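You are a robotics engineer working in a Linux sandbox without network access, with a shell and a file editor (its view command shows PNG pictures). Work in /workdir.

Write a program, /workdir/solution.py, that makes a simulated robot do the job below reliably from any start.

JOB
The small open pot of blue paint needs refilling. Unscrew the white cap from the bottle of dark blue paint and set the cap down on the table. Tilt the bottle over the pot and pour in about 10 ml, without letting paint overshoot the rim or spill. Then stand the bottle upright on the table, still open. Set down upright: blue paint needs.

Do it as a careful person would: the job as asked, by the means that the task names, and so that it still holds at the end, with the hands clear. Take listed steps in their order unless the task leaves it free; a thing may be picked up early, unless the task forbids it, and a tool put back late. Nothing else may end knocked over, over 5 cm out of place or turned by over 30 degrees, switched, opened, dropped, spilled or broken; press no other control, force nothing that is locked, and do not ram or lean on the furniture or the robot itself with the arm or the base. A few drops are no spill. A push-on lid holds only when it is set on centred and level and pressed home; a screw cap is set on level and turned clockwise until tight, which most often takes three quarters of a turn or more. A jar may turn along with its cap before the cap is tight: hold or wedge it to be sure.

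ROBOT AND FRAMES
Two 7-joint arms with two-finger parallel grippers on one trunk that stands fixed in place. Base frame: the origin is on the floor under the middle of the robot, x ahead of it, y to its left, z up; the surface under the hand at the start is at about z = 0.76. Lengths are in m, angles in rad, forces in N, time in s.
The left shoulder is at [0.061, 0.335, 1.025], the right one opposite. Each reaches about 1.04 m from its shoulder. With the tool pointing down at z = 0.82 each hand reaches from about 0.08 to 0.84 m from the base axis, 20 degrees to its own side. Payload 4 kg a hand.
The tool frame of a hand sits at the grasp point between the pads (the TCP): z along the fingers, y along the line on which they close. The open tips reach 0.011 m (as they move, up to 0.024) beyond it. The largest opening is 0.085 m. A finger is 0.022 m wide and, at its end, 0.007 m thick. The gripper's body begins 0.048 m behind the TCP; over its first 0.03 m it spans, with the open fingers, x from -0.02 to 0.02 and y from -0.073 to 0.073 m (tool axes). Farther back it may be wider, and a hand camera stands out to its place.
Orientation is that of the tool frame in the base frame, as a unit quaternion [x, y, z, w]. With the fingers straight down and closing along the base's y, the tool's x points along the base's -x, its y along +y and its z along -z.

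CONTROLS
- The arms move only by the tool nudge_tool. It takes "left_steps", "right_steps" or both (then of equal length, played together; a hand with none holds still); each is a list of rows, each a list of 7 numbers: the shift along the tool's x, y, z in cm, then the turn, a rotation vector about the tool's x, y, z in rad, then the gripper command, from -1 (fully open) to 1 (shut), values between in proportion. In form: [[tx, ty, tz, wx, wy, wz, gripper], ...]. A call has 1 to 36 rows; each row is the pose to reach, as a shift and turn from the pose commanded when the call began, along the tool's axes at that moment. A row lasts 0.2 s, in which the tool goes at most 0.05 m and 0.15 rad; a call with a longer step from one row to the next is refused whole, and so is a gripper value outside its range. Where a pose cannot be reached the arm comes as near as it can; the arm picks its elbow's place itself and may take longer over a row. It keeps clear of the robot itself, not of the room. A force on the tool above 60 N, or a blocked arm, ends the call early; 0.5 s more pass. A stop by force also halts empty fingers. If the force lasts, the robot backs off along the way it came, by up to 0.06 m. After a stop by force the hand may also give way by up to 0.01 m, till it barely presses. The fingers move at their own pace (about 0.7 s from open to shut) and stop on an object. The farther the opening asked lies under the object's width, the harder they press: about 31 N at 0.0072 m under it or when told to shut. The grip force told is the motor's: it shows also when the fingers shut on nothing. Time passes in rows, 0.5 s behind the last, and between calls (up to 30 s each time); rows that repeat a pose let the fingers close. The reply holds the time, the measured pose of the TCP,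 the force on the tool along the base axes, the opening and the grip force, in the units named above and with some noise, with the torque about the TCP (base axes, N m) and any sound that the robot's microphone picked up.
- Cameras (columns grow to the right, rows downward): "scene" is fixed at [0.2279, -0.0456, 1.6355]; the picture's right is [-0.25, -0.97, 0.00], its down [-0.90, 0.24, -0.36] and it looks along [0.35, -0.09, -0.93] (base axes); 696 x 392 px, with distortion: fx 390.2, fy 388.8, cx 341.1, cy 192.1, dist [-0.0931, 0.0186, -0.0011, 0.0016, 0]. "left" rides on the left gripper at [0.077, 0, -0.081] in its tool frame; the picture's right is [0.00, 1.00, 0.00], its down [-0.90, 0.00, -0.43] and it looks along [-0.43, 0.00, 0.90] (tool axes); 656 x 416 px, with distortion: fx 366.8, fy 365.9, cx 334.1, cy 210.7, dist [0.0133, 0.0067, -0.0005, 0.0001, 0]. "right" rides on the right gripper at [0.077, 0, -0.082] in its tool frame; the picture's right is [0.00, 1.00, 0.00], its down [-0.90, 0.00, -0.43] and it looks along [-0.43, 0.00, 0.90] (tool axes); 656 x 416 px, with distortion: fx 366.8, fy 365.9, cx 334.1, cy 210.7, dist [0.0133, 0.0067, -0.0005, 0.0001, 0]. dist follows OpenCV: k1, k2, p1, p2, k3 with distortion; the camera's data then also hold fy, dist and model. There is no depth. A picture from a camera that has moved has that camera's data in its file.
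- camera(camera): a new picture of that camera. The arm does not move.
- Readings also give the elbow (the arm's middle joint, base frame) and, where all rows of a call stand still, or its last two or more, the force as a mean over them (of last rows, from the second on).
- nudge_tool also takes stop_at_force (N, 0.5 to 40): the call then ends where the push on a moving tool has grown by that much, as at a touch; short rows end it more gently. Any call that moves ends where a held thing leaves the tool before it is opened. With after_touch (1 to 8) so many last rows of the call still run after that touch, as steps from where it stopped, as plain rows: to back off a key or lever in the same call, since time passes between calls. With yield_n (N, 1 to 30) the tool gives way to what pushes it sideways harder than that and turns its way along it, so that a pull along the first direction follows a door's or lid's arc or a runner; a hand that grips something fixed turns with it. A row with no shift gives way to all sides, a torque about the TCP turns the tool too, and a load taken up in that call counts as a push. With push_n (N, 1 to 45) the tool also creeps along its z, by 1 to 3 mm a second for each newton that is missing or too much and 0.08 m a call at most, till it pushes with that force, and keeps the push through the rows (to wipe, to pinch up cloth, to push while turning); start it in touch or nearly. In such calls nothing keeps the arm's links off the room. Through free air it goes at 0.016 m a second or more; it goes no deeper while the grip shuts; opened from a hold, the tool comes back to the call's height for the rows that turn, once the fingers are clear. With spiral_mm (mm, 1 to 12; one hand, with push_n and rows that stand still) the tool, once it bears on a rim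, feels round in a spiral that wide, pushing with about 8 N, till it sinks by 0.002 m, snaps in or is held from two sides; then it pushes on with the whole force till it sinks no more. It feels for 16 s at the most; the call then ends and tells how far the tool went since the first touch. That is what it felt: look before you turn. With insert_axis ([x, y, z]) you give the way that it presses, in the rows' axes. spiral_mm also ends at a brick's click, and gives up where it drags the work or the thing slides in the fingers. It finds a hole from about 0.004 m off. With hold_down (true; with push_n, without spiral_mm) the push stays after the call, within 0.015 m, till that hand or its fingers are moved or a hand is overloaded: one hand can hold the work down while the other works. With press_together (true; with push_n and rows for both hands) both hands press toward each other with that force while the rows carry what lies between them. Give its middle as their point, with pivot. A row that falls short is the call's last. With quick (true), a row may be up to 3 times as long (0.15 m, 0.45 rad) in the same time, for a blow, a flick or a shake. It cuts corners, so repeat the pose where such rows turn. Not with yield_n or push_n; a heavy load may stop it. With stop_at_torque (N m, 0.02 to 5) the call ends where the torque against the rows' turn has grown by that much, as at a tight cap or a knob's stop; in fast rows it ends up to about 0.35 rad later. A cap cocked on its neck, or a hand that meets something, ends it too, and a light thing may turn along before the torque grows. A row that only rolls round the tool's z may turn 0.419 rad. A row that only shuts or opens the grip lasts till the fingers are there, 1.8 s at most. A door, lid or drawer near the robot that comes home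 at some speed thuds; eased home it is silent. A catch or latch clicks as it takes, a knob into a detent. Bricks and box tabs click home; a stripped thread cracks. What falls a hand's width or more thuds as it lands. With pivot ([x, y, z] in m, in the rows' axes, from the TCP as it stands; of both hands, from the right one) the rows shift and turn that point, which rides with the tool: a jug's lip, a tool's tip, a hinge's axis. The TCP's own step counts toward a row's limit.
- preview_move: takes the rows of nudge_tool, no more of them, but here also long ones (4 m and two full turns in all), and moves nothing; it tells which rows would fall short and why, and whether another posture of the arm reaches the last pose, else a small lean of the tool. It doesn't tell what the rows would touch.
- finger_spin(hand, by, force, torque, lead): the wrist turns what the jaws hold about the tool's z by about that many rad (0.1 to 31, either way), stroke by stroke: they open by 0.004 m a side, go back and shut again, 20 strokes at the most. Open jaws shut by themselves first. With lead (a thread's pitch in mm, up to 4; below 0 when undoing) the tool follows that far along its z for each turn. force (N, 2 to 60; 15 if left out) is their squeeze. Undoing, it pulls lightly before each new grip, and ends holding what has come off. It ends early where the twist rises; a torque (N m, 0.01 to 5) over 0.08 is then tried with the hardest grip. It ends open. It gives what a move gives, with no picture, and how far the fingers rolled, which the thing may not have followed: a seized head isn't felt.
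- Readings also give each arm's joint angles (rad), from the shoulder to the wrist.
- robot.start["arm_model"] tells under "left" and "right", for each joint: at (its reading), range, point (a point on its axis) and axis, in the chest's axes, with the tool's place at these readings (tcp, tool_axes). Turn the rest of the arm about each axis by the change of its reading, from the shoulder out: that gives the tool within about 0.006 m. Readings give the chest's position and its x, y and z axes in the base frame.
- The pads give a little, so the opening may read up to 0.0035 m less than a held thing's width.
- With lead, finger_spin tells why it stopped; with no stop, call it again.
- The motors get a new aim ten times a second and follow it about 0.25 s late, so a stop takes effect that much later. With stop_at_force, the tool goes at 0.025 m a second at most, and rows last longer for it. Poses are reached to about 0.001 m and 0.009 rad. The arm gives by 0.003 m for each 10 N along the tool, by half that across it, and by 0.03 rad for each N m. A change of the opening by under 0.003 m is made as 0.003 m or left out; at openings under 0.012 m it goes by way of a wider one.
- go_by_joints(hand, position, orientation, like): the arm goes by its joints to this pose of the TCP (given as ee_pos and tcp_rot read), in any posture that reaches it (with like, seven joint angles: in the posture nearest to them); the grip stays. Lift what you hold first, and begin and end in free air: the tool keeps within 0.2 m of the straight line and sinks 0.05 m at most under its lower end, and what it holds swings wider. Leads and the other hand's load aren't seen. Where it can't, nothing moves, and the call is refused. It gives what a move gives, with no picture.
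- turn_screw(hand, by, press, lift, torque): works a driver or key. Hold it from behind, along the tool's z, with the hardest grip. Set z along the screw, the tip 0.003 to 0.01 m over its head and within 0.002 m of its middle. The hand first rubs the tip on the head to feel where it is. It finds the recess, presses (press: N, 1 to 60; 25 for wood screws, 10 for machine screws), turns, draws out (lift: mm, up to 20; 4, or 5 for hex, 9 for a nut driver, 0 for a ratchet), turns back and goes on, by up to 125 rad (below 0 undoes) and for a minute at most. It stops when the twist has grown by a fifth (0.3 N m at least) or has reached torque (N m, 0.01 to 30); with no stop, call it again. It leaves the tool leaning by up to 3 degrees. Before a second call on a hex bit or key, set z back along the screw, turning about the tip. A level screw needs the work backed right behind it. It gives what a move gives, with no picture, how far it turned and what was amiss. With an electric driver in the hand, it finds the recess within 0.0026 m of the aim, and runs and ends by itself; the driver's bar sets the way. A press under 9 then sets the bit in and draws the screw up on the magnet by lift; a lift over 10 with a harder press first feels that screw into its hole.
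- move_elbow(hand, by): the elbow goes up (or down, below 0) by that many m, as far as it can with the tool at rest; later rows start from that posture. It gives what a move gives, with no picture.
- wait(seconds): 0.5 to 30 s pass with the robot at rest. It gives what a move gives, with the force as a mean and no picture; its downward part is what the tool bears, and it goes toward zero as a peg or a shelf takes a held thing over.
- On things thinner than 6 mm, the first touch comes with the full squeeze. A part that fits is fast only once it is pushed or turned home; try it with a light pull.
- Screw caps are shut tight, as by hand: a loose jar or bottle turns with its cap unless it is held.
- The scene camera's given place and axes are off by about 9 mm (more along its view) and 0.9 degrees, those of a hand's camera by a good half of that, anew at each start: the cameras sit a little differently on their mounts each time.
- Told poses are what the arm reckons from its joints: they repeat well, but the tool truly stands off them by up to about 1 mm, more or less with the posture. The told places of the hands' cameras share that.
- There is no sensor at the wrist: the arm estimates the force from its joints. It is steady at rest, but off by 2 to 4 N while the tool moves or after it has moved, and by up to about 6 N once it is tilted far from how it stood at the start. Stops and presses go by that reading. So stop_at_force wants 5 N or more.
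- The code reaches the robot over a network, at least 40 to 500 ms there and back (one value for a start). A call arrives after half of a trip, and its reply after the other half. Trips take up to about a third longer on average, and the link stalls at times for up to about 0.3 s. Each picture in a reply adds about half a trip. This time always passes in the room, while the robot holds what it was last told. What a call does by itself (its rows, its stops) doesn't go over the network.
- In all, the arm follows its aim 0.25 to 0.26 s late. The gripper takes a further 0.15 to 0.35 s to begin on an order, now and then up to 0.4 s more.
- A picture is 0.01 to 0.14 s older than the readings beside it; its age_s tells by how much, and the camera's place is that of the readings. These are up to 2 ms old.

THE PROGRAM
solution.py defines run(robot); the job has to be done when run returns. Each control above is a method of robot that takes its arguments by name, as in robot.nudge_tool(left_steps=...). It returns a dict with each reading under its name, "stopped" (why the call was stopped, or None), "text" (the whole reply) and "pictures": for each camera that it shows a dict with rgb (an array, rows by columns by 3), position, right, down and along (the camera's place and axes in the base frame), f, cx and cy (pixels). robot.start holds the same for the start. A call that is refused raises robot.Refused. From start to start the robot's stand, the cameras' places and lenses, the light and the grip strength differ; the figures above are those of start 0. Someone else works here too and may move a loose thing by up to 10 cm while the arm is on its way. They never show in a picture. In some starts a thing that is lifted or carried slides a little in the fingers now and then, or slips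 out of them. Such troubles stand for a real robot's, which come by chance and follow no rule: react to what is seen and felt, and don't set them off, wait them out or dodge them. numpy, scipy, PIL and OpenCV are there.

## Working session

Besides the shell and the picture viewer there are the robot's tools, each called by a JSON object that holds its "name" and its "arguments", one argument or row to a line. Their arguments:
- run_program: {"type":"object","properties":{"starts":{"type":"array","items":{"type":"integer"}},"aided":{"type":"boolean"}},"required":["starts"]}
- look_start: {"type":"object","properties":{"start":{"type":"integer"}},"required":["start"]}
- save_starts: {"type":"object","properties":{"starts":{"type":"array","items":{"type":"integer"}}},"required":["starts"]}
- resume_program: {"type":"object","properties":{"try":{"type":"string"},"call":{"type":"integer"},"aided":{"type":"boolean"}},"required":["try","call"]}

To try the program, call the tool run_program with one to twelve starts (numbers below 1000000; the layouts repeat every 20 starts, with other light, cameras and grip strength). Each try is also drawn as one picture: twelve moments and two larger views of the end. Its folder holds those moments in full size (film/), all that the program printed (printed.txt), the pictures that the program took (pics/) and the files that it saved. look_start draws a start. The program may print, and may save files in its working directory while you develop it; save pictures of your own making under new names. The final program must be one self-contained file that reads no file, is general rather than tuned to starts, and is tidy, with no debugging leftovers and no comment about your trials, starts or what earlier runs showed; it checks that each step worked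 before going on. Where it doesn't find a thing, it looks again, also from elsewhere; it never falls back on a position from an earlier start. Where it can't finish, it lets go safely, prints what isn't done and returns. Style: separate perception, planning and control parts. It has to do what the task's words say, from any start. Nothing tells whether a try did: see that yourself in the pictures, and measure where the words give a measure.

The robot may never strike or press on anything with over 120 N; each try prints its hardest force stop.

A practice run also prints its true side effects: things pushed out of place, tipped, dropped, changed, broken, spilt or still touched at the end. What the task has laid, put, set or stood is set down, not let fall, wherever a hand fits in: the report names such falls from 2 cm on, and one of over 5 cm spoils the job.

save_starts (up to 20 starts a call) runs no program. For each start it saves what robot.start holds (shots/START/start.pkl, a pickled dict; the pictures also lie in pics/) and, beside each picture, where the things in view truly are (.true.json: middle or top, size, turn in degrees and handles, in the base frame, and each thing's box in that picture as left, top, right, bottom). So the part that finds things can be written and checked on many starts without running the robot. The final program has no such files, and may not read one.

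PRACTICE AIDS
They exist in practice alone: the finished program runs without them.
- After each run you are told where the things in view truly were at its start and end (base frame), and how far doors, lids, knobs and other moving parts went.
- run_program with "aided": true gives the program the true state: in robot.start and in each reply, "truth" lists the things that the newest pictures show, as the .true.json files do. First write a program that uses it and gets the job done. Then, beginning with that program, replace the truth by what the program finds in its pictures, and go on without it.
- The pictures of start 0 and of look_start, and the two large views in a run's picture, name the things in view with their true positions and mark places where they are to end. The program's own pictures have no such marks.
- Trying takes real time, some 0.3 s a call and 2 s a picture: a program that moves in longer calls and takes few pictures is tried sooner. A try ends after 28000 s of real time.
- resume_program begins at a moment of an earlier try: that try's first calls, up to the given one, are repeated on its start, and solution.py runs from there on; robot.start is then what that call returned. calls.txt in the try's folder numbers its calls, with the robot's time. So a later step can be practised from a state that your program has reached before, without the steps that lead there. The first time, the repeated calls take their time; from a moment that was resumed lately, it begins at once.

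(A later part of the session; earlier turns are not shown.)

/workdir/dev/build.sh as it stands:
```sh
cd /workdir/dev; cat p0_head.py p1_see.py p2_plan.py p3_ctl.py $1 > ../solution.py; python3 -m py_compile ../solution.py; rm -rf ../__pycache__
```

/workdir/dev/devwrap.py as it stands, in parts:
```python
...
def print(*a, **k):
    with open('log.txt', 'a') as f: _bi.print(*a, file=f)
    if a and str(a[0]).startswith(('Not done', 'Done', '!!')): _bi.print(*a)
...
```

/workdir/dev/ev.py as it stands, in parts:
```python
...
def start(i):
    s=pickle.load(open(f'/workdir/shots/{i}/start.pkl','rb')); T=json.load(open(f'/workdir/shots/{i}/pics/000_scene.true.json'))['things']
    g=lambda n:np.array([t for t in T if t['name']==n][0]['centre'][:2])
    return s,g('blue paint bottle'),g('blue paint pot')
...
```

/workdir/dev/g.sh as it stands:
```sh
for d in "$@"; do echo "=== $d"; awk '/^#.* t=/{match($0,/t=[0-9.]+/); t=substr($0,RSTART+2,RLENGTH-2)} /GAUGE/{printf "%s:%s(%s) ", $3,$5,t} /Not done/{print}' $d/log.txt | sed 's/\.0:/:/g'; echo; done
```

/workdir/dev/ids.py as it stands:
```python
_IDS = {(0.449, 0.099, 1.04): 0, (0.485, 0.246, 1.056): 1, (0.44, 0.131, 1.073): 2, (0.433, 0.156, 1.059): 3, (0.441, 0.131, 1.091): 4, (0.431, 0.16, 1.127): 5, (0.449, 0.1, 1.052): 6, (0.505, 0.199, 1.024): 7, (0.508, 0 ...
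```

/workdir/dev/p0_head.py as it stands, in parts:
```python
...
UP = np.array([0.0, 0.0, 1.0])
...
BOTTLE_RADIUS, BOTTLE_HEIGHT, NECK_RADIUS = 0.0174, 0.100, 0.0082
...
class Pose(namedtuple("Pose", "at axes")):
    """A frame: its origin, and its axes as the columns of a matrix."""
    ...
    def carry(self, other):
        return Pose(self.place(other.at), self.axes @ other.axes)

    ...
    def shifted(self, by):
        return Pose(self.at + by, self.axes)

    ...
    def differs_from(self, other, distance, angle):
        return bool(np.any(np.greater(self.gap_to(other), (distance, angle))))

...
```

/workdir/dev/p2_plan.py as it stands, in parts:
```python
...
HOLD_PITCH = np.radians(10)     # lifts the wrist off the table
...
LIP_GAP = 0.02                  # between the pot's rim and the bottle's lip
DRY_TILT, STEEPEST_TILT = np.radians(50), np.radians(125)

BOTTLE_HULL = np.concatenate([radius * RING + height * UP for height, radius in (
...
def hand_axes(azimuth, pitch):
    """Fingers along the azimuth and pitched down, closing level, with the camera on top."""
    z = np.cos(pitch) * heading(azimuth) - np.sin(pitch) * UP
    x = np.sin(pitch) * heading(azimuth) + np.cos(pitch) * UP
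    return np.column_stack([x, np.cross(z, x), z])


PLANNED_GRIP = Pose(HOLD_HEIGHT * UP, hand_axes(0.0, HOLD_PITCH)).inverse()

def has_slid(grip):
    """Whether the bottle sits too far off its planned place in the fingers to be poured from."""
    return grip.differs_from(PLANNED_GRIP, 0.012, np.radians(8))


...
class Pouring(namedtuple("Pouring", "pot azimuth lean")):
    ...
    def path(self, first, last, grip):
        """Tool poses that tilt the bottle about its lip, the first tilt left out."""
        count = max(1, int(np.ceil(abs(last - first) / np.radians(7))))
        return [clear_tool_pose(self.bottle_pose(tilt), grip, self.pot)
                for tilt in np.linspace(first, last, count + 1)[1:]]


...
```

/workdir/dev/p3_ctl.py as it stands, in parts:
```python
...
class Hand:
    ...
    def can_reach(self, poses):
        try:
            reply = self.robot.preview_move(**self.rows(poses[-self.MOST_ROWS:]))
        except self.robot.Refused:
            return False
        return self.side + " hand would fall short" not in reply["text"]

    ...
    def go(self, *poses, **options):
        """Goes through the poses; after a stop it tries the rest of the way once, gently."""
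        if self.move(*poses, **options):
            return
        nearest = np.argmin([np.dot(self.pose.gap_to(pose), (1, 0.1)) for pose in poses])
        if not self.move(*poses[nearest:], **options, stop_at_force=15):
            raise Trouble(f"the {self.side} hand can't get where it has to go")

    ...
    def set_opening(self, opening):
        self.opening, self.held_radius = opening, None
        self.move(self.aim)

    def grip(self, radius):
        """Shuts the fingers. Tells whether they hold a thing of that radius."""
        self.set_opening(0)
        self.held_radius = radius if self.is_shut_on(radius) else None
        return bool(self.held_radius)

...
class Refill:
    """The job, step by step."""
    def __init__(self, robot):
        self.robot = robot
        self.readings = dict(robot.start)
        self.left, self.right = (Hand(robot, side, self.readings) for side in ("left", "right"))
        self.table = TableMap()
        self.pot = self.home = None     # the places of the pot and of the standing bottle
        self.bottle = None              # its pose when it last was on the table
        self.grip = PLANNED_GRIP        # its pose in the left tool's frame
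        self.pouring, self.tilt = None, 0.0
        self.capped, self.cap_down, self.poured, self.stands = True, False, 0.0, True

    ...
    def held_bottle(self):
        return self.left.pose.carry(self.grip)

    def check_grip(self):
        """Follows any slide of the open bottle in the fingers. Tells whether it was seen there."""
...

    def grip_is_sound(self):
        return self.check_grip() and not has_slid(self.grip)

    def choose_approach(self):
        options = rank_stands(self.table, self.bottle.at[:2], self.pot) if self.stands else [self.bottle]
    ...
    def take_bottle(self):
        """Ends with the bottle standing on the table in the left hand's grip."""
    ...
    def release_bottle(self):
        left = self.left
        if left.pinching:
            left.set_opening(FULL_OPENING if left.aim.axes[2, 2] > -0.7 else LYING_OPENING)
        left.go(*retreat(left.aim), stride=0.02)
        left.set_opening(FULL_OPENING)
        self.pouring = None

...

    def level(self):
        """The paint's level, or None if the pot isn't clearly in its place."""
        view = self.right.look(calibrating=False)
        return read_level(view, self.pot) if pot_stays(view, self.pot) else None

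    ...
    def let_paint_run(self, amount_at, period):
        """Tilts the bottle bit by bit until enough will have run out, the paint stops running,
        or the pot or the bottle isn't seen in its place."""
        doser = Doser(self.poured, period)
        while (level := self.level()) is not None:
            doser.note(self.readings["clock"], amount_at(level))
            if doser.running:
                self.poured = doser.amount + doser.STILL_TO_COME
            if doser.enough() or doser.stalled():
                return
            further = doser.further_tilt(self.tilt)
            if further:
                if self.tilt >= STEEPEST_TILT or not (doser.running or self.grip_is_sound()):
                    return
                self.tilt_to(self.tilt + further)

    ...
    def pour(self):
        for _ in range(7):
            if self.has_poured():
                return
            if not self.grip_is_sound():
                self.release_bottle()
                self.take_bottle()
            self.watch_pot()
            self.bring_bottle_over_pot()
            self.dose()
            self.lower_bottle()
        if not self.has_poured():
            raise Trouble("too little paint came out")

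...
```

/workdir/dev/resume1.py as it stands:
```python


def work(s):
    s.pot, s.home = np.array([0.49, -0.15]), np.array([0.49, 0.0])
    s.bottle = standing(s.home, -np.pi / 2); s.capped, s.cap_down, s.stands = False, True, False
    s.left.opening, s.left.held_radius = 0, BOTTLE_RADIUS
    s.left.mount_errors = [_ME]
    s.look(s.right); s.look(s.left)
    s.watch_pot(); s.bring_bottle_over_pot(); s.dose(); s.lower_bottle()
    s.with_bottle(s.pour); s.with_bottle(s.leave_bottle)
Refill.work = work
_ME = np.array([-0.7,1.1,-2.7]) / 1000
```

{"name": "run_program", "arguments": {
  "starts": [0,1,2]
}}

```text
start 0: the program ran to its end; ended at 53 s after 39 calls; force stops 0; side effects: none; picture: runs/027_start0/film.png
truly, at the start (base frame, m): blue paint bottle middle [0.49, 0.0, 0.81], turned -90.0 degrees; blue paint pot middle [0.49, -0.15, 0.774], turned -90.0 degrees; craft table top [0.72, -0.15, 0.76], turned -90.0 degrees; paint bottle cap middle [0.49, 0.0, 0.856], turned -90.0 degrees; small mixing cup middle [0.645, 0.195, 0.78], turned -90.0 degrees; bare oval cement stone middle [0.65, 0.31, 0.769], turned -102.0 degrees; pink pot lid middle [0.75, 0.185, 0.784], turned -90.0 degrees; left table drawer middle [0.519, 0.23, 0.659], slid to 0.0 (shut 0.0, open 0.32); paint bottle cap middle [0.815, 0.075, 0.856], turned -78.0 degrees; pink paint pot middle [0.75, 0.185, 0.773], turned -90.0 degrees; wooden stirring stick middle [0.703, 0.27, 0.761], turned -94.0 degrees; teal pot lid middle [0.765, 0.26, 0.784], turned -90.0 degrees; white paint bottle middle [0.815, 0.075, 0.81], turned -78.0 degrees; teal paint pot middle [0.765, 0.26, 0.773], turned -90.0 degrees
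truly, at the end (base frame, m): blue paint bottle middle [0.489, -0.001, 0.81], turned -90.0 degrees; blue paint pot middle [0.49, -0.15, 0.774], turned -90.0 degrees; craft table top [0.72, -0.15, 0.76], turned -90.0 degrees; paint bottle cap middle [0.489, -0.001, 0.856], turned -90.0 degrees; small mixing cup middle [0.645, 0.195, 0.78], turned -90.0 degrees; bare oval cement stone middle [0.65, 0.31, 0.769], turned -102.0 degrees; left table drawer middle [0.519, 0.23, 0.659], slid to 0.0 (shut 0.0, open 0.32); pink pot lid middle [0.75, 0.185, 0.784], turned -90.0 degrees; wooden stirring stick middle [0.703, 0.27, 0.761], turned -94.0 degrees; pink paint pot middle [0.75, 0.185, 0.773], turned -90.0 degrees; paint bottle cap middle [0.815, 0.075, 0.856], turned -78.0 degrees; teal pot lid middle [0.765, 0.26, 0.784], turned -90.0 degrees; teal paint pot middle [0.765, 0.26, 0.773], turned -90.0 degrees; white paint bottle middle [0.815, 0.075, 0.81], turned -78.0 degrees; rough round cement cast middle [0.655, 0.41, 0.77], turned -60.0 degrees; paint palette middle [0.768, -0.078, 0.767], turned -96.0 degrees
truly, parts that move: left table drawer slides from 0 (shut) to 320 (open) mm: 0 at the start, 0 to 0 on the way, 0 at the end; turntable plate turns from 0 (shut) to 360 (open) degrees: -0 at the start, -0 to -0 on the way, -0 at the end
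!! swing -10:  z [100.   0.  -0.] gap 8 max 125 raise [9. 0. 0.] |  z [100.   0.  -0.] gap 20 max 125 raise [16. 10.  3.] |
!! swing 0:  z [ 98.   0. -17.] gap 0 max 125 raise [9. 0. 0.] |  z [ 98.   0. -17.] gap 16 max 125 raise [17.  9.  1.] |
!! swing 10:  z [ 94.   0. -34.] gap 8 max 125 raise [9. 0. 0.] |  z [ 94.   0. -34.] gap 17 max 125 raise [16.  8.  0.] |
!! swing 15:  z [ 91.   0. -42.] gap 12 max 125 raise [8. 0. 0.] |  z [ 91.   0. -42.] gap 19 max 125 raise [15.  6.  0.] |
!! swing 20:  z [ 87.   0. -50.] gap 16 max 125 raise [8. 0. 0.] |  z [ 87.   0. -50.] gap 22 max 125 raise [14.  5.  0.] |
!! swing 25:  z [ 82.   0. -57.] gap 19 max 125 raise [8. 0. 0.] |  z [ 82.   0. -57.] gap 25 max 125 raise [13.  4.  0.] |
Not done: the cap isn't off; the cap isn't set down on the table; 0.0 ml are poured, not 10

start 1: the program ran to its end; ended at 40 s after 55 calls; force stops 0; side effects: none; picture: runs/027_start1/film.png
truly, at the start (base frame, m): blue paint bottle middle [0.59, 0.05, 0.81], turned -90.0 degrees; blue paint pot middle [0.59, -0.1, 0.774], turned -90.0 degrees; craft table top [0.82, -0.1, 0.76], turned -90.0 degrees; paint bottle cap middle [0.59, 0.05, 0.856], turned -90.0 degrees; small mixing cup middle [0.745, 0.245, 0.78], turned -90.0 degrees; bare oval cement stone middle [0.75, 0.36, 0.769], turned -102.0 degrees; left table drawer middle [0.619, 0.28, 0.659], slid to 0.0 (shut 0.0, open 0.32); wooden stirring stick middle [0.803, 0.32, 0.761], turned -94.0 degrees
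truly, at the end (base frame, m): blue paint bottle middle [0.59, 0.05, 0.81], turned -90.0 degrees; blue paint pot middle [0.59, -0.1, 0.774], turned -90.0 degrees; craft table top [0.82, -0.1, 0.76], turned -90.0 degrees; paint bottle cap middle [0.59, 0.05, 0.856], turned -90.0 degrees; paint palette middle [0.868, -0.028, 0.767], turned -96.0 degrees; paper towel middle [0.838, -0.088, 0.76], its own corners [[0.707, 0.061, 0.76], [0.689, -0.219, 0.76], [0.969, -0.237, 0.76], [0.987, 0.043, 0.76]], 100% lying open; slate blue oval stone middle [0.828, -0.12, 0.77], turned -87.0 degrees
truly, parts that move: left table drawer slides from 0 (shut) to 320 (open) mm: 0 at the start, 0 to 0 on the way, 0 at the end; turntable plate turns from 0 (shut) to 360 (open) degrees: -0 at the start, -0 to -0 on the way, -0 at the end
!! swing -10:  z [100.   0.  -0.] gap 8 max 125 raise [5. 0. 0.] |  z [100.   0.  -0.] gap 20 max 125 raise [12.  6.  0.] |
!! swing 0:  z [ 98.   0. -17.] gap 0 max 125 raise [5. 0. 0.] |  z [ 98.   0. -17.] gap 16 max 118 raise [13.  5.  0.] |
!! swing 10:  z [ 94.   0. -34.] gap 8 max 111 raise [5. 0. 0.] |  z [ 94.   0. -34.] gap 17 max 111 raise [12.  4.  0.] |
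!! swing 15:  z [ 91.   0. -42.] gap 12 max 111 raise [5. 0. 0.] |  z [ 91.   0. -42.] gap 19 max 104 raise [11.  3.  0.] |
!! swing 20:  z [ 87.   0. -50.] gap 16 max 111 raise [5. 0. 0.] |  z [ 87.   0. -50.] gap 22 max 104 raise [11.  2.  0.] |
!! swing 25:  z [ 82.   0. -57.] gap 19 max 125 raise [5. 0. 0.] |  z [ 82.   0. -57.] gap 25 max 104 raise [10.  0.  0.] |
Not done: the cap isn't off; the cap isn't set down on the table; 0.0 ml are poured, not 10

start 2: the program ran to its end; ended at 42 s after 39 calls; force stops 0; side effects: none; picture: runs/027_start2/film.png
truly, at the start (base frame, m): blue paint bottle middle [0.54, 0.05, 0.81], turned -90.0 degrees; blue paint pot middle [0.54, -0.1, 0.774], turned -90.0 degrees; craft table top [0.77, -0.1, 0.76], turned -90.0 degrees; paint bottle cap middle [0.54, 0.05, 0.856], turned -90.0 degrees; turntable plate middle [0.73, -0.37, 0.788], turned to -0.0 degrees (shut 0.0, open 360.0); painting turntable middle [0.73, -0.37, 0.77], turned -90.0 degrees; small mixing cup middle [0.695, 0.245, 0.78], turned -90.0 degrees; cotton swab middle [0.791, -0.285, 0.762], turned -100.0 degrees; slate blue oval stone middle [0.778, -0.12, 0.77], turned -87.0 degrees; cotton swab middle [0.813, -0.285, 0.762], turned -93.0 degrees; black round stone middle [0.7, -0.53, 0.77], turned -82.0 degrees; paper towel middle [0.788, -0.088, 0.76], its own corners [[0.657, 0.06, 0.76], [0.639, -0.219, 0.76], [0.919, -0.237, 0.76], [0.937, 0.043, 0.76]], 100% lying open; cotton swab middle [0.835, -0.285, 0.762], turned -86.0 degrees
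truly, at the end (base frame, m): blue paint bottle middle [0.54, 0.051, 0.81], turned -90.0 degrees; blue paint pot middle [0.54, -0.1, 0.774], turned -90.0 degrees; craft table top [0.77, -0.1, 0.76], turned -90.0 degrees; paint bottle cap middle [0.54, 0.051, 0.856], turned -90.0 degrees; small mixing cup middle [0.695, 0.245, 0.78], turned -90.0 degrees; bare oval cement stone middle [0.7, 0.36, 0.769], turned -102.0 degrees; pink pot lid middle [0.8, 0.235, 0.784], turned -90.0 degrees; wooden stirring stick middle [0.753, 0.32, 0.761], turned -94.0 degrees; pink paint pot middle [0.8, 0.235, 0.773], turned -90.0 degrees; paint bottle cap middle [0.865, 0.125, 0.856], turned -78.0 degrees; teal pot lid middle [0.815, 0.31, 0.784], turned -90.0 degrees; white paint bottle middle [0.865, 0.125, 0.81], turned -78.0 degrees; rough round cement cast middle [0.705, 0.46, 0.77], turned -60.0 degrees; paint palette middle [0.818, -0.028, 0.767], turned -96.0 degrees; yellow pot lid middle [0.825, 0.385, 0.784], turned -90.0 degrees; yellow paint pot middle [0.825, 0.385, 0.773], turned -90.0 degrees
truly, parts that move: turntable plate turns from 0 (shut) to 360 (open) degrees: -0 at the start, -0 to -0 on the way, -0 at the end
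!! swing -10:  z [100.   0.  -0.] gap 8 max 125 raise [9. 0. 0.] |  z [100.   0.  -0.] gap 20 max 125 raise [16. 10.  3.] |
!! swing 0:  z [ 98.   0. -17.] gap 0 max 125 raise [9. 0. 0.] |  z [ 98.   0. -17.] gap 16 max 125 raise [17.  9.  1.] |
!! swing 10:  z [ 94.   0. -34.] gap 8 max 125 raise [9. 0. 0.] |  z [ 94.   0. -34.] gap 17 max 125 raise [16.  8.  0.] |
!! swing 15:  z [ 91.   0. -42.] gap 12 max 125 raise [8. 0. 0.] |  z [ 91.   0. -42.] gap 19 max 125 raise [15.  6.  0.] |
!! swing 20:  z [ 87.   0. -50.] gap 16 max 125 raise [8. 0. 0.] |  z [ 87.   0. -50.] gap 22 max 125 raise [14.  5.  0.] |
!! swing 25:  z [ 82.   0. -57.] gap 19 max 125 raise [8. 0. 0.] |  z [ 82.   0. -57.] gap 25 max 125 raise [13.  4.  0.] |
Not done: the cap isn't off; the cap isn't set down on the table; 0.0 ml are poured, not 10
```

```bash
cd /workdir/dev; python3 - <<'E'
p=open('p2_plan.py').read()
p=p.replace('''DRY_TILT, STEEPEST_TILT = np.radians(50), np.radians(125)
''','''DRY_TILT, AMPLE_TILT, STEEPEST_TILT = np.radians([50, 110, 125])
''',1)
p=p.replace('''def has_slid(grip):
    """Whether the bottle sits too far off its planned place in the fingers to be poured from."""
    return grip.differs_from(PLANNED_GRIP, 0.012, np.radians(8))
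''','''def has_slid(grip, regrips=0):
    """Whether the bottle sits too far off its planned place in the fingers to be poured from.
    More is put up with after so many new grips haven't helped."""
    leniency = min(1 + regrips, 2.5)
    return grip.differs_from(PLANNED_GRIP, leniency * 0.012, leniency * np.radians(8))
''',1)
open('p2_plan.py','w').write(p)
c=open('p3_ctl.py').read()
c=c.replace('''    def grip_is_sound(self):
        return self.check_grip() and not has_slid(self.grip)

''','',1)
c=c.replace('''        self.pouring, self.tilt = None, 0.0
''','''        self.pouring, self.tilt, self.regrips = None, 0.0, 0
''',1)
c=c.replace('''    def level(self):
''','''    def can_tilt_on(self):
        """Whether the bottle is seen in the fingers, and sits well enough there to be poured from."""
        known = self.grip
        if not self.check_grip() or has_slid(self.grip, self.regrips):
            return False
        return self.grip is known or self.left.can_reach(self.pouring.path(self.tilt, AMPLE_TILT, self.grip))

    def level(self):
''',1)
c=c.replace('''            if not self.grip_is_sound():
                self.release_bottle()
                self.take_bottle()
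''','''            if not self.check_grip() or has_slid(self.grip):
                self.release_bottle()
                self.take_bottle()
                self.regrips += 1
''',1)
c=c.replace('self.grip_is_sound()','self.can_tilt_on()')
open('p3_ctl.py','w').write(c)
E
grep -n "grip_is_sound\|can_tilt_on" p*.py; sh build.sh "devwrap.py resume1.py"
```

```text
p3_ctl.py:399:    def can_tilt_on(self):
p3_ctl.py:430:                if self.tilt >= STEEPEST_TILT or not (doser.running or self.can_tilt_on()):
p3_ctl.py:453:            if self.has_poured() or steepest >= STEEPEST_TILT or not self.can_tilt_on():
```

{"name": "resume_program", "arguments": {
  "try": "016_start20",
  "call": 363,
  "aided": true
}}

```text
start 20: the program ran to its end; ended at 598 s after 208 calls; force stops 0; side effects: none; picture: runs/028_start20/film.png
truly, at the start (base frame, m): blue paint bottle middle [0.49, 0.0, 0.81], turned -90.0 degrees; blue paint pot middle [0.49, -0.15, 0.774], turned -90.0 degrees; craft table top [0.72, -0.15, 0.76], turned -90.0 degrees; paint bottle cap middle [0.49, 0.0, 0.856], turned -90.0 degrees; small mixing cup middle [0.645, 0.195, 0.78], turned -90.0 degrees; turntable plate middle [0.68, -0.42, 0.788], turned to -0.0 degrees (shut 0.0, open 360.0); painting turntable middle [0.68, -0.42, 0.77], turned -90.0 degrees; bare oval cement stone middle [0.65, 0.31, 0.769], turned -102.0 degrees; pink pot lid middle [0.75, 0.185, 0.784], turned -90.0 degrees; paint bottle cap middle [0.815, 0.075, 0.856], turned -78.0 degrees; pink paint pot middle [0.75, 0.185, 0.773], turned -90.0 degrees; cotton swab middle [0.741, -0.335, 0.762], turned -100.0 degrees; wooden stirring stick middle [0.703, 0.27, 0.761], turned -94.0 degrees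; slate blue oval stone middle [0.728, -0.17, 0.77], turned -87.0 degrees; cotton swab middle [0.763, -0.335, 0.762], turned -93.0 degrees; white paint bottle middle [0.815, 0.075, 0.81], turned -78.0 degrees
truly, at the end (base frame, m): blue paint bottle middle [0.489, -0.002, 0.81], turned -105.0 degrees; blue paint pot middle [0.49, -0.15, 0.774], turned -90.0 degrees; craft table top [0.72, -0.15, 0.76], turned -90.0 degrees; small mixing cup middle [0.645, 0.195, 0.78], turned -90.0 degrees; paint bottle cap middle [0.396, -0.09, 0.767], turned -90.0 degrees; turntable plate middle [0.68, -0.42, 0.788], turned to -0.0 degrees (shut 0.0, open 360.0); slate blue oval stone middle [0.728, -0.17, 0.77], turned -87.0 degrees; bare oval cement stone middle [0.65, 0.31, 0.769], turned -102.0 degrees; painting turntable middle [0.68, -0.42, 0.77], turned -90.0 degrees; pink pot lid middle [0.75, 0.185, 0.784], turned -90.0 degrees; cotton swab middle [0.741, -0.335, 0.762], turned -100.0 degrees; wooden stirring stick middle [0.703, 0.27, 0.761], turned -94.0 degrees; pink paint pot middle [0.75, 0.185, 0.773], turned -90.0 degrees; paper towel middle [0.738, -0.138, 0.76], its own corners [[0.607, 0.01, 0.76], [0.589, -0.269, 0.76], [0.869, -0.287, 0.76], [0.887, -0.007, 0.76]], 100% lying open; cotton swab middle [0.763, -0.335, 0.762], turned -93.0 degrees; paint bottle cap middle [0.815, 0.075, 0.856], turned -78.0 degrees
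truly, parts that move: turntable plate turns from 0 (shut) to 360 (open) degrees: -0 at the start, -0 to -0 on the way, -0 at the end
!! dose 0.00
!! dose 10.01
Done: 10.0 ml poured.
```

```bash
cd /workdir/runs; grep -vE "cam (left|right)$|wait|GAUGE|mount_error|wears_cap" 028_start20/log.txt | cut -c1-150 | sed -n '40,150p'; sh ../dev/g.sh 028_start20
```

```text
#38 nudge_ left n=3 t=516.5 [534.  122.8 955.2] w=85.3 F [-1.8, -2.0, -3.5] q -0.55 1.26 -0.91 1.31 -0.46 1.35 2.05  
    fit_bottle ([489.2   1.5 760. ] z[  0.   0. 100.], 0.9742)
#40 nudge_ left n=7 t=518.8 [530.2 114.3 834.7] w=85.3 F [-1.5, -0.3, -2.1] q -0.51 1.46 -0.83 1.26 -0.39 1.29 2.20  
    fit_bottle ([488.9  -1.  760. ] z[  0.   0. 100.], 0.9828)
#42 nudge_ left n=4 t=520.5 [505.8  45.7 814.7] w=85.3 F [-0.7, 1.1, -2.7] q -0.43 1.50 -0.85 1.36 -0.42 1.11 2.24  
    fit_bottle ([489.2  -1.8 760. ] z[  0.   0. 100.], 0.9700)
#44 nudge_ left n=3 t=522.0 [488.7  -1.4 804.7] w=85.3 F [-0.7, -0.7, -1.5] q -0.37 1.52 -0.88 1.41 -0.44 0.99 2.26  
    fit_bottle ([489.2  -2.1 760. ] z[  0.   0. 100.], 0.9074)
#46 nudge_ left n=1 t=523.8 [488.9  -1.  804.9] w=32.6 F [-0.8, -0.7, -1.4] q -0.37 1.52 -0.88 1.41 -0.44 0.99 2.26  
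== watch_pot
#47 preview every row is in reach
#48 nudge_ right n=7 t=525.8 [ 490.4 -243.4  810.8] w=85.3 F [-0.2, -1.0, 0.5] q -0.90 1.19 -0.85 1.77 -0.21 0.77 2.07  
    find_pot ([ 490.2 -149.5], 0.0138, 1.0000)
#51 preview every row is in reach
#52 nudge_ left n=14 t=529.6 [ 526.1 -117.1  833.8] w=32.6 F [-2.0, -0.5, -0.1] q 0.23 0.99 -0.55 1.30 -0.17 0.77 1.87  
      TRUE blue paint bottle (0.523, -0.121, 0.836) 50
== dose
      TRUE blue paint bottle (0.523, -0.12, 0.835) 50
== let_paint_run
    measure_grip [-42.9  -0.4   8.9] z[ 98.   0. -18.]
#61 nudge_ left n=1 t=534.9 [ 527.3 -115.4  831. ] w=32.6 F [-2.3, -1.8, -0.3] q 0.27 0.96 -0.51 1.31 -0.13 0.74 1.84  
      TRUE blue paint bottle (0.524, -0.119, 0.832) 54
    measure_grip [-42.9  -0.2   8.8] z[ 98.   0. -18.]
#64 nudge_ left n=1 t=536.4 [ 528.9 -115.   829.3] w=32.6 F [-2.2, -1.1, -0.1] q 0.32 0.94 -0.46 1.33 -0.10 0.72 1.80  
      TRUE blue paint bottle (0.525, -0.119, 0.83) 58
    measure_grip [-42.4  -0.2   9.7] z[ 98.   0. -19.]
#67 nudge_ left n=1 t=538.0 [ 529.8 -114.2  826.9] w=32.6 F [-1.7, -0.2, 0.0] q 0.37 0.91 -0.41 1.35 -0.06 0.69 1.76  
      TRUE blue paint bottle (0.526, -0.118, 0.828) 62
      TRUE blue paint bottle (0.526, -0.118, 0.827) 62
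    measure_grip [-43.4  -0.4   8.2] z[ 99.   0. -17.]
#70 nudge_ left n=1 t=539.6 [ 530.8 -113.1  824.3] w=32.6 F [-1.7, 0.5, 1.0] q 0.43 0.89 -0.36 1.37 -0.02 0.66 1.72  
      TRUE blue paint bottle (0.527, -0.117, 0.825) 66
    measure_grip [-42.   -0.5   9.1] z[ 98.   0. -19.]
#73 nudge_ left n=1 t=541.2 [ 530.8 -112.8  822.3] w=32.6 F [-0.6, -0.3, 0.4] q 0.49 0.86 -0.29 1.39 0.02 0.63 1.67  
      TRUE blue paint bottle (0.527, -0.117, 0.822) 70
    measure_grip [-43.4  -0.4   8.7] z[ 99.   0. -17.]
#76 nudge_ left n=1 t=542.8 [ 531.7 -112.2  820. ] w=32.6 F [-0.3, 1.3, -0.1] q 0.56 0.85 -0.23 1.40 0.06 0.62 1.61  
      TRUE blue paint bottle (0.528, -0.116, 0.82) 74
    measure_grip [-43.5  -0.5   8.3] z[ 99.   0. -16.]
#79 nudge_ left n=1 t=544.4 [ 531.8 -111.6  820.3] w=32.6 F [-1.4, -0.2, -1.1] q 0.63 0.83 -0.16 1.41 0.10 0.61 1.55  
      TRUE blue paint bottle (0.528, -0.116, 0.82) 78
    measure_grip [-43.5  -0.2   7.9] z[ 99.   0. -16.]
#82 nudge_ left n=1 t=545.9 [ 531.9 -111.8  821.4] w=32.6 F [-0.8, -0.8, -0.6] q 0.67 0.83 -0.13 1.42 0.13 0.59 1.52  
      TRUE blue paint bottle (0.528, -0.116, 0.82) 80
    measure_grip [-43.1   0.    8.5] z[ 99.   0. -16.]
#85 nudge_ left n=1 t=548.2 [ 532.  -112.2  819.1] w=32.6 F [-0.2, -0.1, 1.0] q 0.71 0.83 -0.09 1.42 0.15 0.59 1.49  
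      TRUE blue paint bottle (0.528, -0.116, 0.818) 82
    measure_grip [-42.2  -0.2   9.4] z[ 98.   0. -19.]
#88 nudge_ left n=1 t=550.4 [ 531.7 -111.9  819.9] w=32.6 F [0.0, -0.1, 0.5] q 0.75 0.82 -0.05 1.44 0.17 0.58 1.46  
      TRUE blue paint bottle (0.528, -0.116, 0.819) 84
    measure_grip [-42.3  -0.5   9.3] z[ 98.   0. -19.]
#91 nudge_ left n=1 t=551.9 [ 531.6 -112.4  820.5] w=32.6 F [-0.6, 1.2, 0.3] q 0.79 0.82 -0.02 1.43 0.20 0.59 1.43  
      TRUE blue paint bottle (0.528, -0.116, 0.819) 86
    measure_grip [-42.3  -0.8   9.4] z[ 98.   0. -19.]
#94 nudge_ left n=1 t=553.4 [ 531.3 -112.   819.9] w=32.6 F [-1.3, 1.6, 0.8] q 0.82 0.82 0.02 1.44 0.22 0.58 1.40  
      TRUE blue paint bottle (0.528, -0.116, 0.818) 88
      TRUE blue paint bottle (0.528, -0.116, 0.819) 88
    measure_grip [-42.8  -0.5   8.9] z[ 98.   0. -18.]
#97 nudge_ left n=1 t=555.0 [ 531.2 -112.6  820.1] w=32.6 F [-1.1, 1.2, 0.5] q 0.87 0.82 0.06 1.45 0.25 0.57 1.36  
      TRUE blue paint bottle (0.527, -0.116, 0.818) 90
    measure_grip [-42.7  -0.6   8.7] z[ 98.   0. -17.]
#100 nudge_ left n=1 t=556.3 [ 531.4 -112.1  820.3] w=32.6 F [-1.8, 1.2, 0.5] q 0.90 0.83 0.08 1.44 0.26 0.58 1.35  
      TRUE blue paint bottle (0.528, -0.116, 0.818) 92
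      TRUE blue paint bottle (0.527, -0.116, 0.818) 92
    measure_grip [-42.7  -0.4   8.5] z[ 99.   0. -17.]
#103 nudge_ left n=1 t=557.7 [ 531.  -113.1  820.2] w=32.6 F [-0.5, 1.1, 0.5] q 0.94 0.83 0.13 1.45 0.29 0.58 1.31  
      TRUE blue paint bottle (0.527, -0.117, 0.818) 94
    measure_grip [-42.   -0.1   9.3] z[ 98.   0. -19.]
#106 nudge_ left n=1 t=559.1 [ 530.  -113.7  822.6] w=32.6 F [0.0, 0.6, -1.2] q 0.98 0.83 0.16 1.45 0.31 0.58 1.28  
      TRUE blue paint bottle (0.526, -0.117, 0.82) 96
#168 nudge_ left n=1 t=567.3 [ 530.5 -113.2  822.7] w=32.6 F [-0.5, 0.5, -1.7] q 0.99 0.83 0.17 1.45 0.32 0.59 1.27  
      TRUE blue paint bottle (0.527, -0.117, 0.82) 97
#185 nudge_ left n=1 t=570.0 [ 530.3 -113.5  823.5] w=32.6 F [-0.8, 1.2, -1.9] q 1.00 0.83 0.18 1.44 0.33 0.59 1.26  
      TRUE blue paint bottle (0.527, -0.117, 0.821) 97
#187 nudge_ left n=4 t=571.5 [ 531.6 -112.9  820.5] w=32.6 F [-1.0, 0.4, -1.5] q 0.52 0.86 -0.27 1.40 0.06 0.62 1.62  
      TRUE blue paint bottle (0.528, -0.117, 0.82) 72
      TRUE blue paint bottle (0.528, -0.116, 0.82) 72
      TRUE blue paint bottle (0.528, -0.116, 0.821) 72
      TRUE blue paint bottle (0.528, -0.116, 0.82) 72
!! dose 10.01
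== lower_bottle
#195 nudge_ left n=4 t=580.0 [ 525.3 -117.2  832.8] w=32.6 F [0.0, -0.7, -2.1] q 0.22 1.00 -0.56 1.30 -0.17 0.77 1.88  
      TRUE blue paint bottle (0.522, -0.121, 0.835) 50
#196 preview every row is in reach
      TRUE blue paint bottle (0.522, -0.12, 0.834) 50
#197 nudge_ left n=13 t=583.2 [489.   -0.1 835. ] w=32.6 F [-1.0, -1.2, -3.6] q -0.61 1.60 -1.10 1.82 -0.52 0.40 2.35  
      TRUE blue paint bottle (0.489, -0.002, 0.84) 0
    measure_grip [-43.2  -0.6   8.4] z[ 98.   0. -18.]
#199 nudge_ left n=4 t=585.1 [489.2  -0.4 816.4] w=32.6 F [-1.4, -0.3, -1.5] q -0.60 1.64 -1.09 1.80 -0.50 0.41 2.36  
      TRUE blue paint bottle (0.489, -0.002, 0.821) 0
#200 nudge_ left n=17 t=588.1 [488.3   0.  805.1] w=32.6 F [-1.3, 0.1, -0.9] q -0.60 1.66 -1.08 1.79 -0.48 0.41 2.37 stopped in row 12 (left hand): th
      TRUE blue paint bottle (0.488, -0.001, 0.81) 0
    measure_grip [-43.2  -0.9   8.4] z[ 98.   0. -18.]
== leave_bottle
== release_bottle
#203 nudge_ left n=1 t=591.5 [488.3  -0.2 805.2] w=85.3 F [-1.4, 0.3, -2.2] q -0.61 1.67 -1.08 1.80 -0.48 0.40 2.37  
      TRUE blue paint bottle (0.489, -0.002, 0.81) 0
#204 nudge_ left n=12 t=594.5 [488.9 118.  950.3] w=85.3 F [-1.7, 0.6, -4.2] q -0.86 1.28 -1.12 1.87 -0.52 0.70 2.15  
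#205 nudge_ left n=1 t=595.2 [488.6 117.6 949.7] w=85.3 F [-1.8, 0.6, -4.1] q -0.86 1.28 -1.12 1.87 -0.52 0.71 2.15  
== search
    fit_bottle None
    fit_bottle ([487.9   0.2 760. ] z[  0.   0. 100.], 1.0000)
    fit_bottle None
    fit_bottle ([488.5  -8.5 760. ] z[  0.   0. 100.], 0.8155)
    find_bottle ([487.9   0.2 760. ] z[  0.   0. 100.], 1.0000)
#207 nudge_ right n=1 t=596.5 [ 490.4 -243.3  810.9] w=85.3 F [-1.7, -0.1, -1.3] q -0.90 1.18 -0.85 1.78 -0.20 0.77 2.07  
#208 nudge_ right n=4 t=597.9 [ 489.3 -243.6  940.2] w=85.3 F [0.4, -1.8, -0.2] q -0.96 0.93 -0.98 1.76 -0.29 0.96 1.92  
Done: 10.0 ml poured.
=== 028_start20
50:0.01(490.1) 50:0.00(533.2) 54:0.03(534.9) 58:0.12(536.4) 62:0.09(538.0) 66:0.17(539.6) 70:0.07(541.2) 74:0.11(542.8) 78:0.19(544.4) 80:0.19(545.9) 82:0.12(548.2) 84:0.08(550.4) 86:0.13(551.9) 88:0.08(553.4) 90:0.07(555.0) 92:0.09(556.3) 94:-0.36(557.7) 96:0.96(559.1) 96:1.15(559.1) 96:1.26(559.1) 96:1.35(559.1) 96:1.77(559.1) 96:1.81(559.1) 96:1.95(559.1) 96:2.11(559.1) 96:2.20(559.1) 96:2.48(559.1) 96:2.49(559.1) 96:2.69(559.1) 96:2.94(559.1) 96:2.98(559.1) 96:3.12(559.1) 96:3.29(559.1) 96:3.31(559.1) 96:3.61(559.1) 96:3.58(559.1) 96:3.66(559.1) 96:3.78(559.1) 96:4.01(559.1) 96:4.09(559.1) 96:4.10(559.1) 96:4.24(559.1) 96:4.39(559.1) 96:4.38(559.1) 96:4.46(559.1) 96:4.61(559.1) 96:4.78(559.1) 96:4.84(559.1) 96:4.73(559.1) 96:4.77(559.1) 96:4.92(559.1) 96:5.08(559.1) 96:5.16(559.1) 96:5.20(559.1) 96:5.23(559.1) 96:5.35(559.1) 96:5.39(559.1) 96:5.42(559.1) 96:5.55(559.1) 96:6.42(559.1) 96:6.56(559.1) 96:6.46(559.1) 96:6.53(559.1) 96:6.77(559.1) 96:6.70(559.1) 96:6.75(559.1) 96:6.92(559.1) 96:7.05(559.1) 96:7.14(559.1) 96:7.17(559.1) 96:7.23(559.1) 96:7.25(559.1) 96:7.24(559.1) 96:7.36(559.1) 96:7.40(559.1) 96:7.47(559.1) 96:7.65(559.1) 96:7.60(559.1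) 96.7:6.92(567.3) 96.7:7.00(567.3) 96.7:7.08(567.3) 96.7:7.15(567.3) 96.7:7.18(567.3) 96.7:8.05(567.3) 96.7:8.12(567.3) 96.7:7.30(567.3) 96.7:7.42(567.3) 96.7:7.46(567.3) 96.7:7.57(567.3) 96.7:7.68(567.3) 96.7:7.79(567.3) 96.7:7.89(567.3) 96.7:7.78(567.3) 96.7:7.89(567.3) 97.4:8.38(570.0) 
```

```bash
cd /workdir/dev; cat > inject3.py <<'E'


# ---- injected slid grips (practice only)
_PLAN = {0: (15, 0.017), 1: (9, 0.012), 2: (18, 0.013), 3: (0, 0.018), 4: (17, 0.017), 6: (-9, 0.014), 7: (19, 0.004), 8: (12, 0.018)}
_what = [None]
def _slide(job, swing, down):
    l = job.left
    print('== INJECT slide', swing, down)
    tool = job.held_bottle().carry(Pose((0.045 + down) * UP, hand_axes(0.0, HOLD_PITCH + np.radians(swing))))
    l.set_opening(0.06); l.go(tool, stride=0.005, swing=0.07); l.grip(BOTTLE_RADIUS)
    l.go(l.aim.shifted(0.02 * UP), stride=0.01)
    job.regrips = 2
    print('== INJECT end')
_survey = Refill.survey
def survey(s):
    _what[0] = _PLAN.get(_IDS.get(tuple(round(x, 3) for x in s.robot.start['left_ee_pos'])))
    print('!! inject', _what[0]); _survey(s)
Refill.survey = survey
_bring = Refill.bring_bottle_over_pot
def bring(s):
    w = _what[0]
    if w: _what[0] = None; _slide(s, *w)
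    _bring(s)
Refill.bring_bottle_over_pot = bring
E
sh build.sh "devwrap.py ids.py inject3.py"
```

```text
(no output)
```

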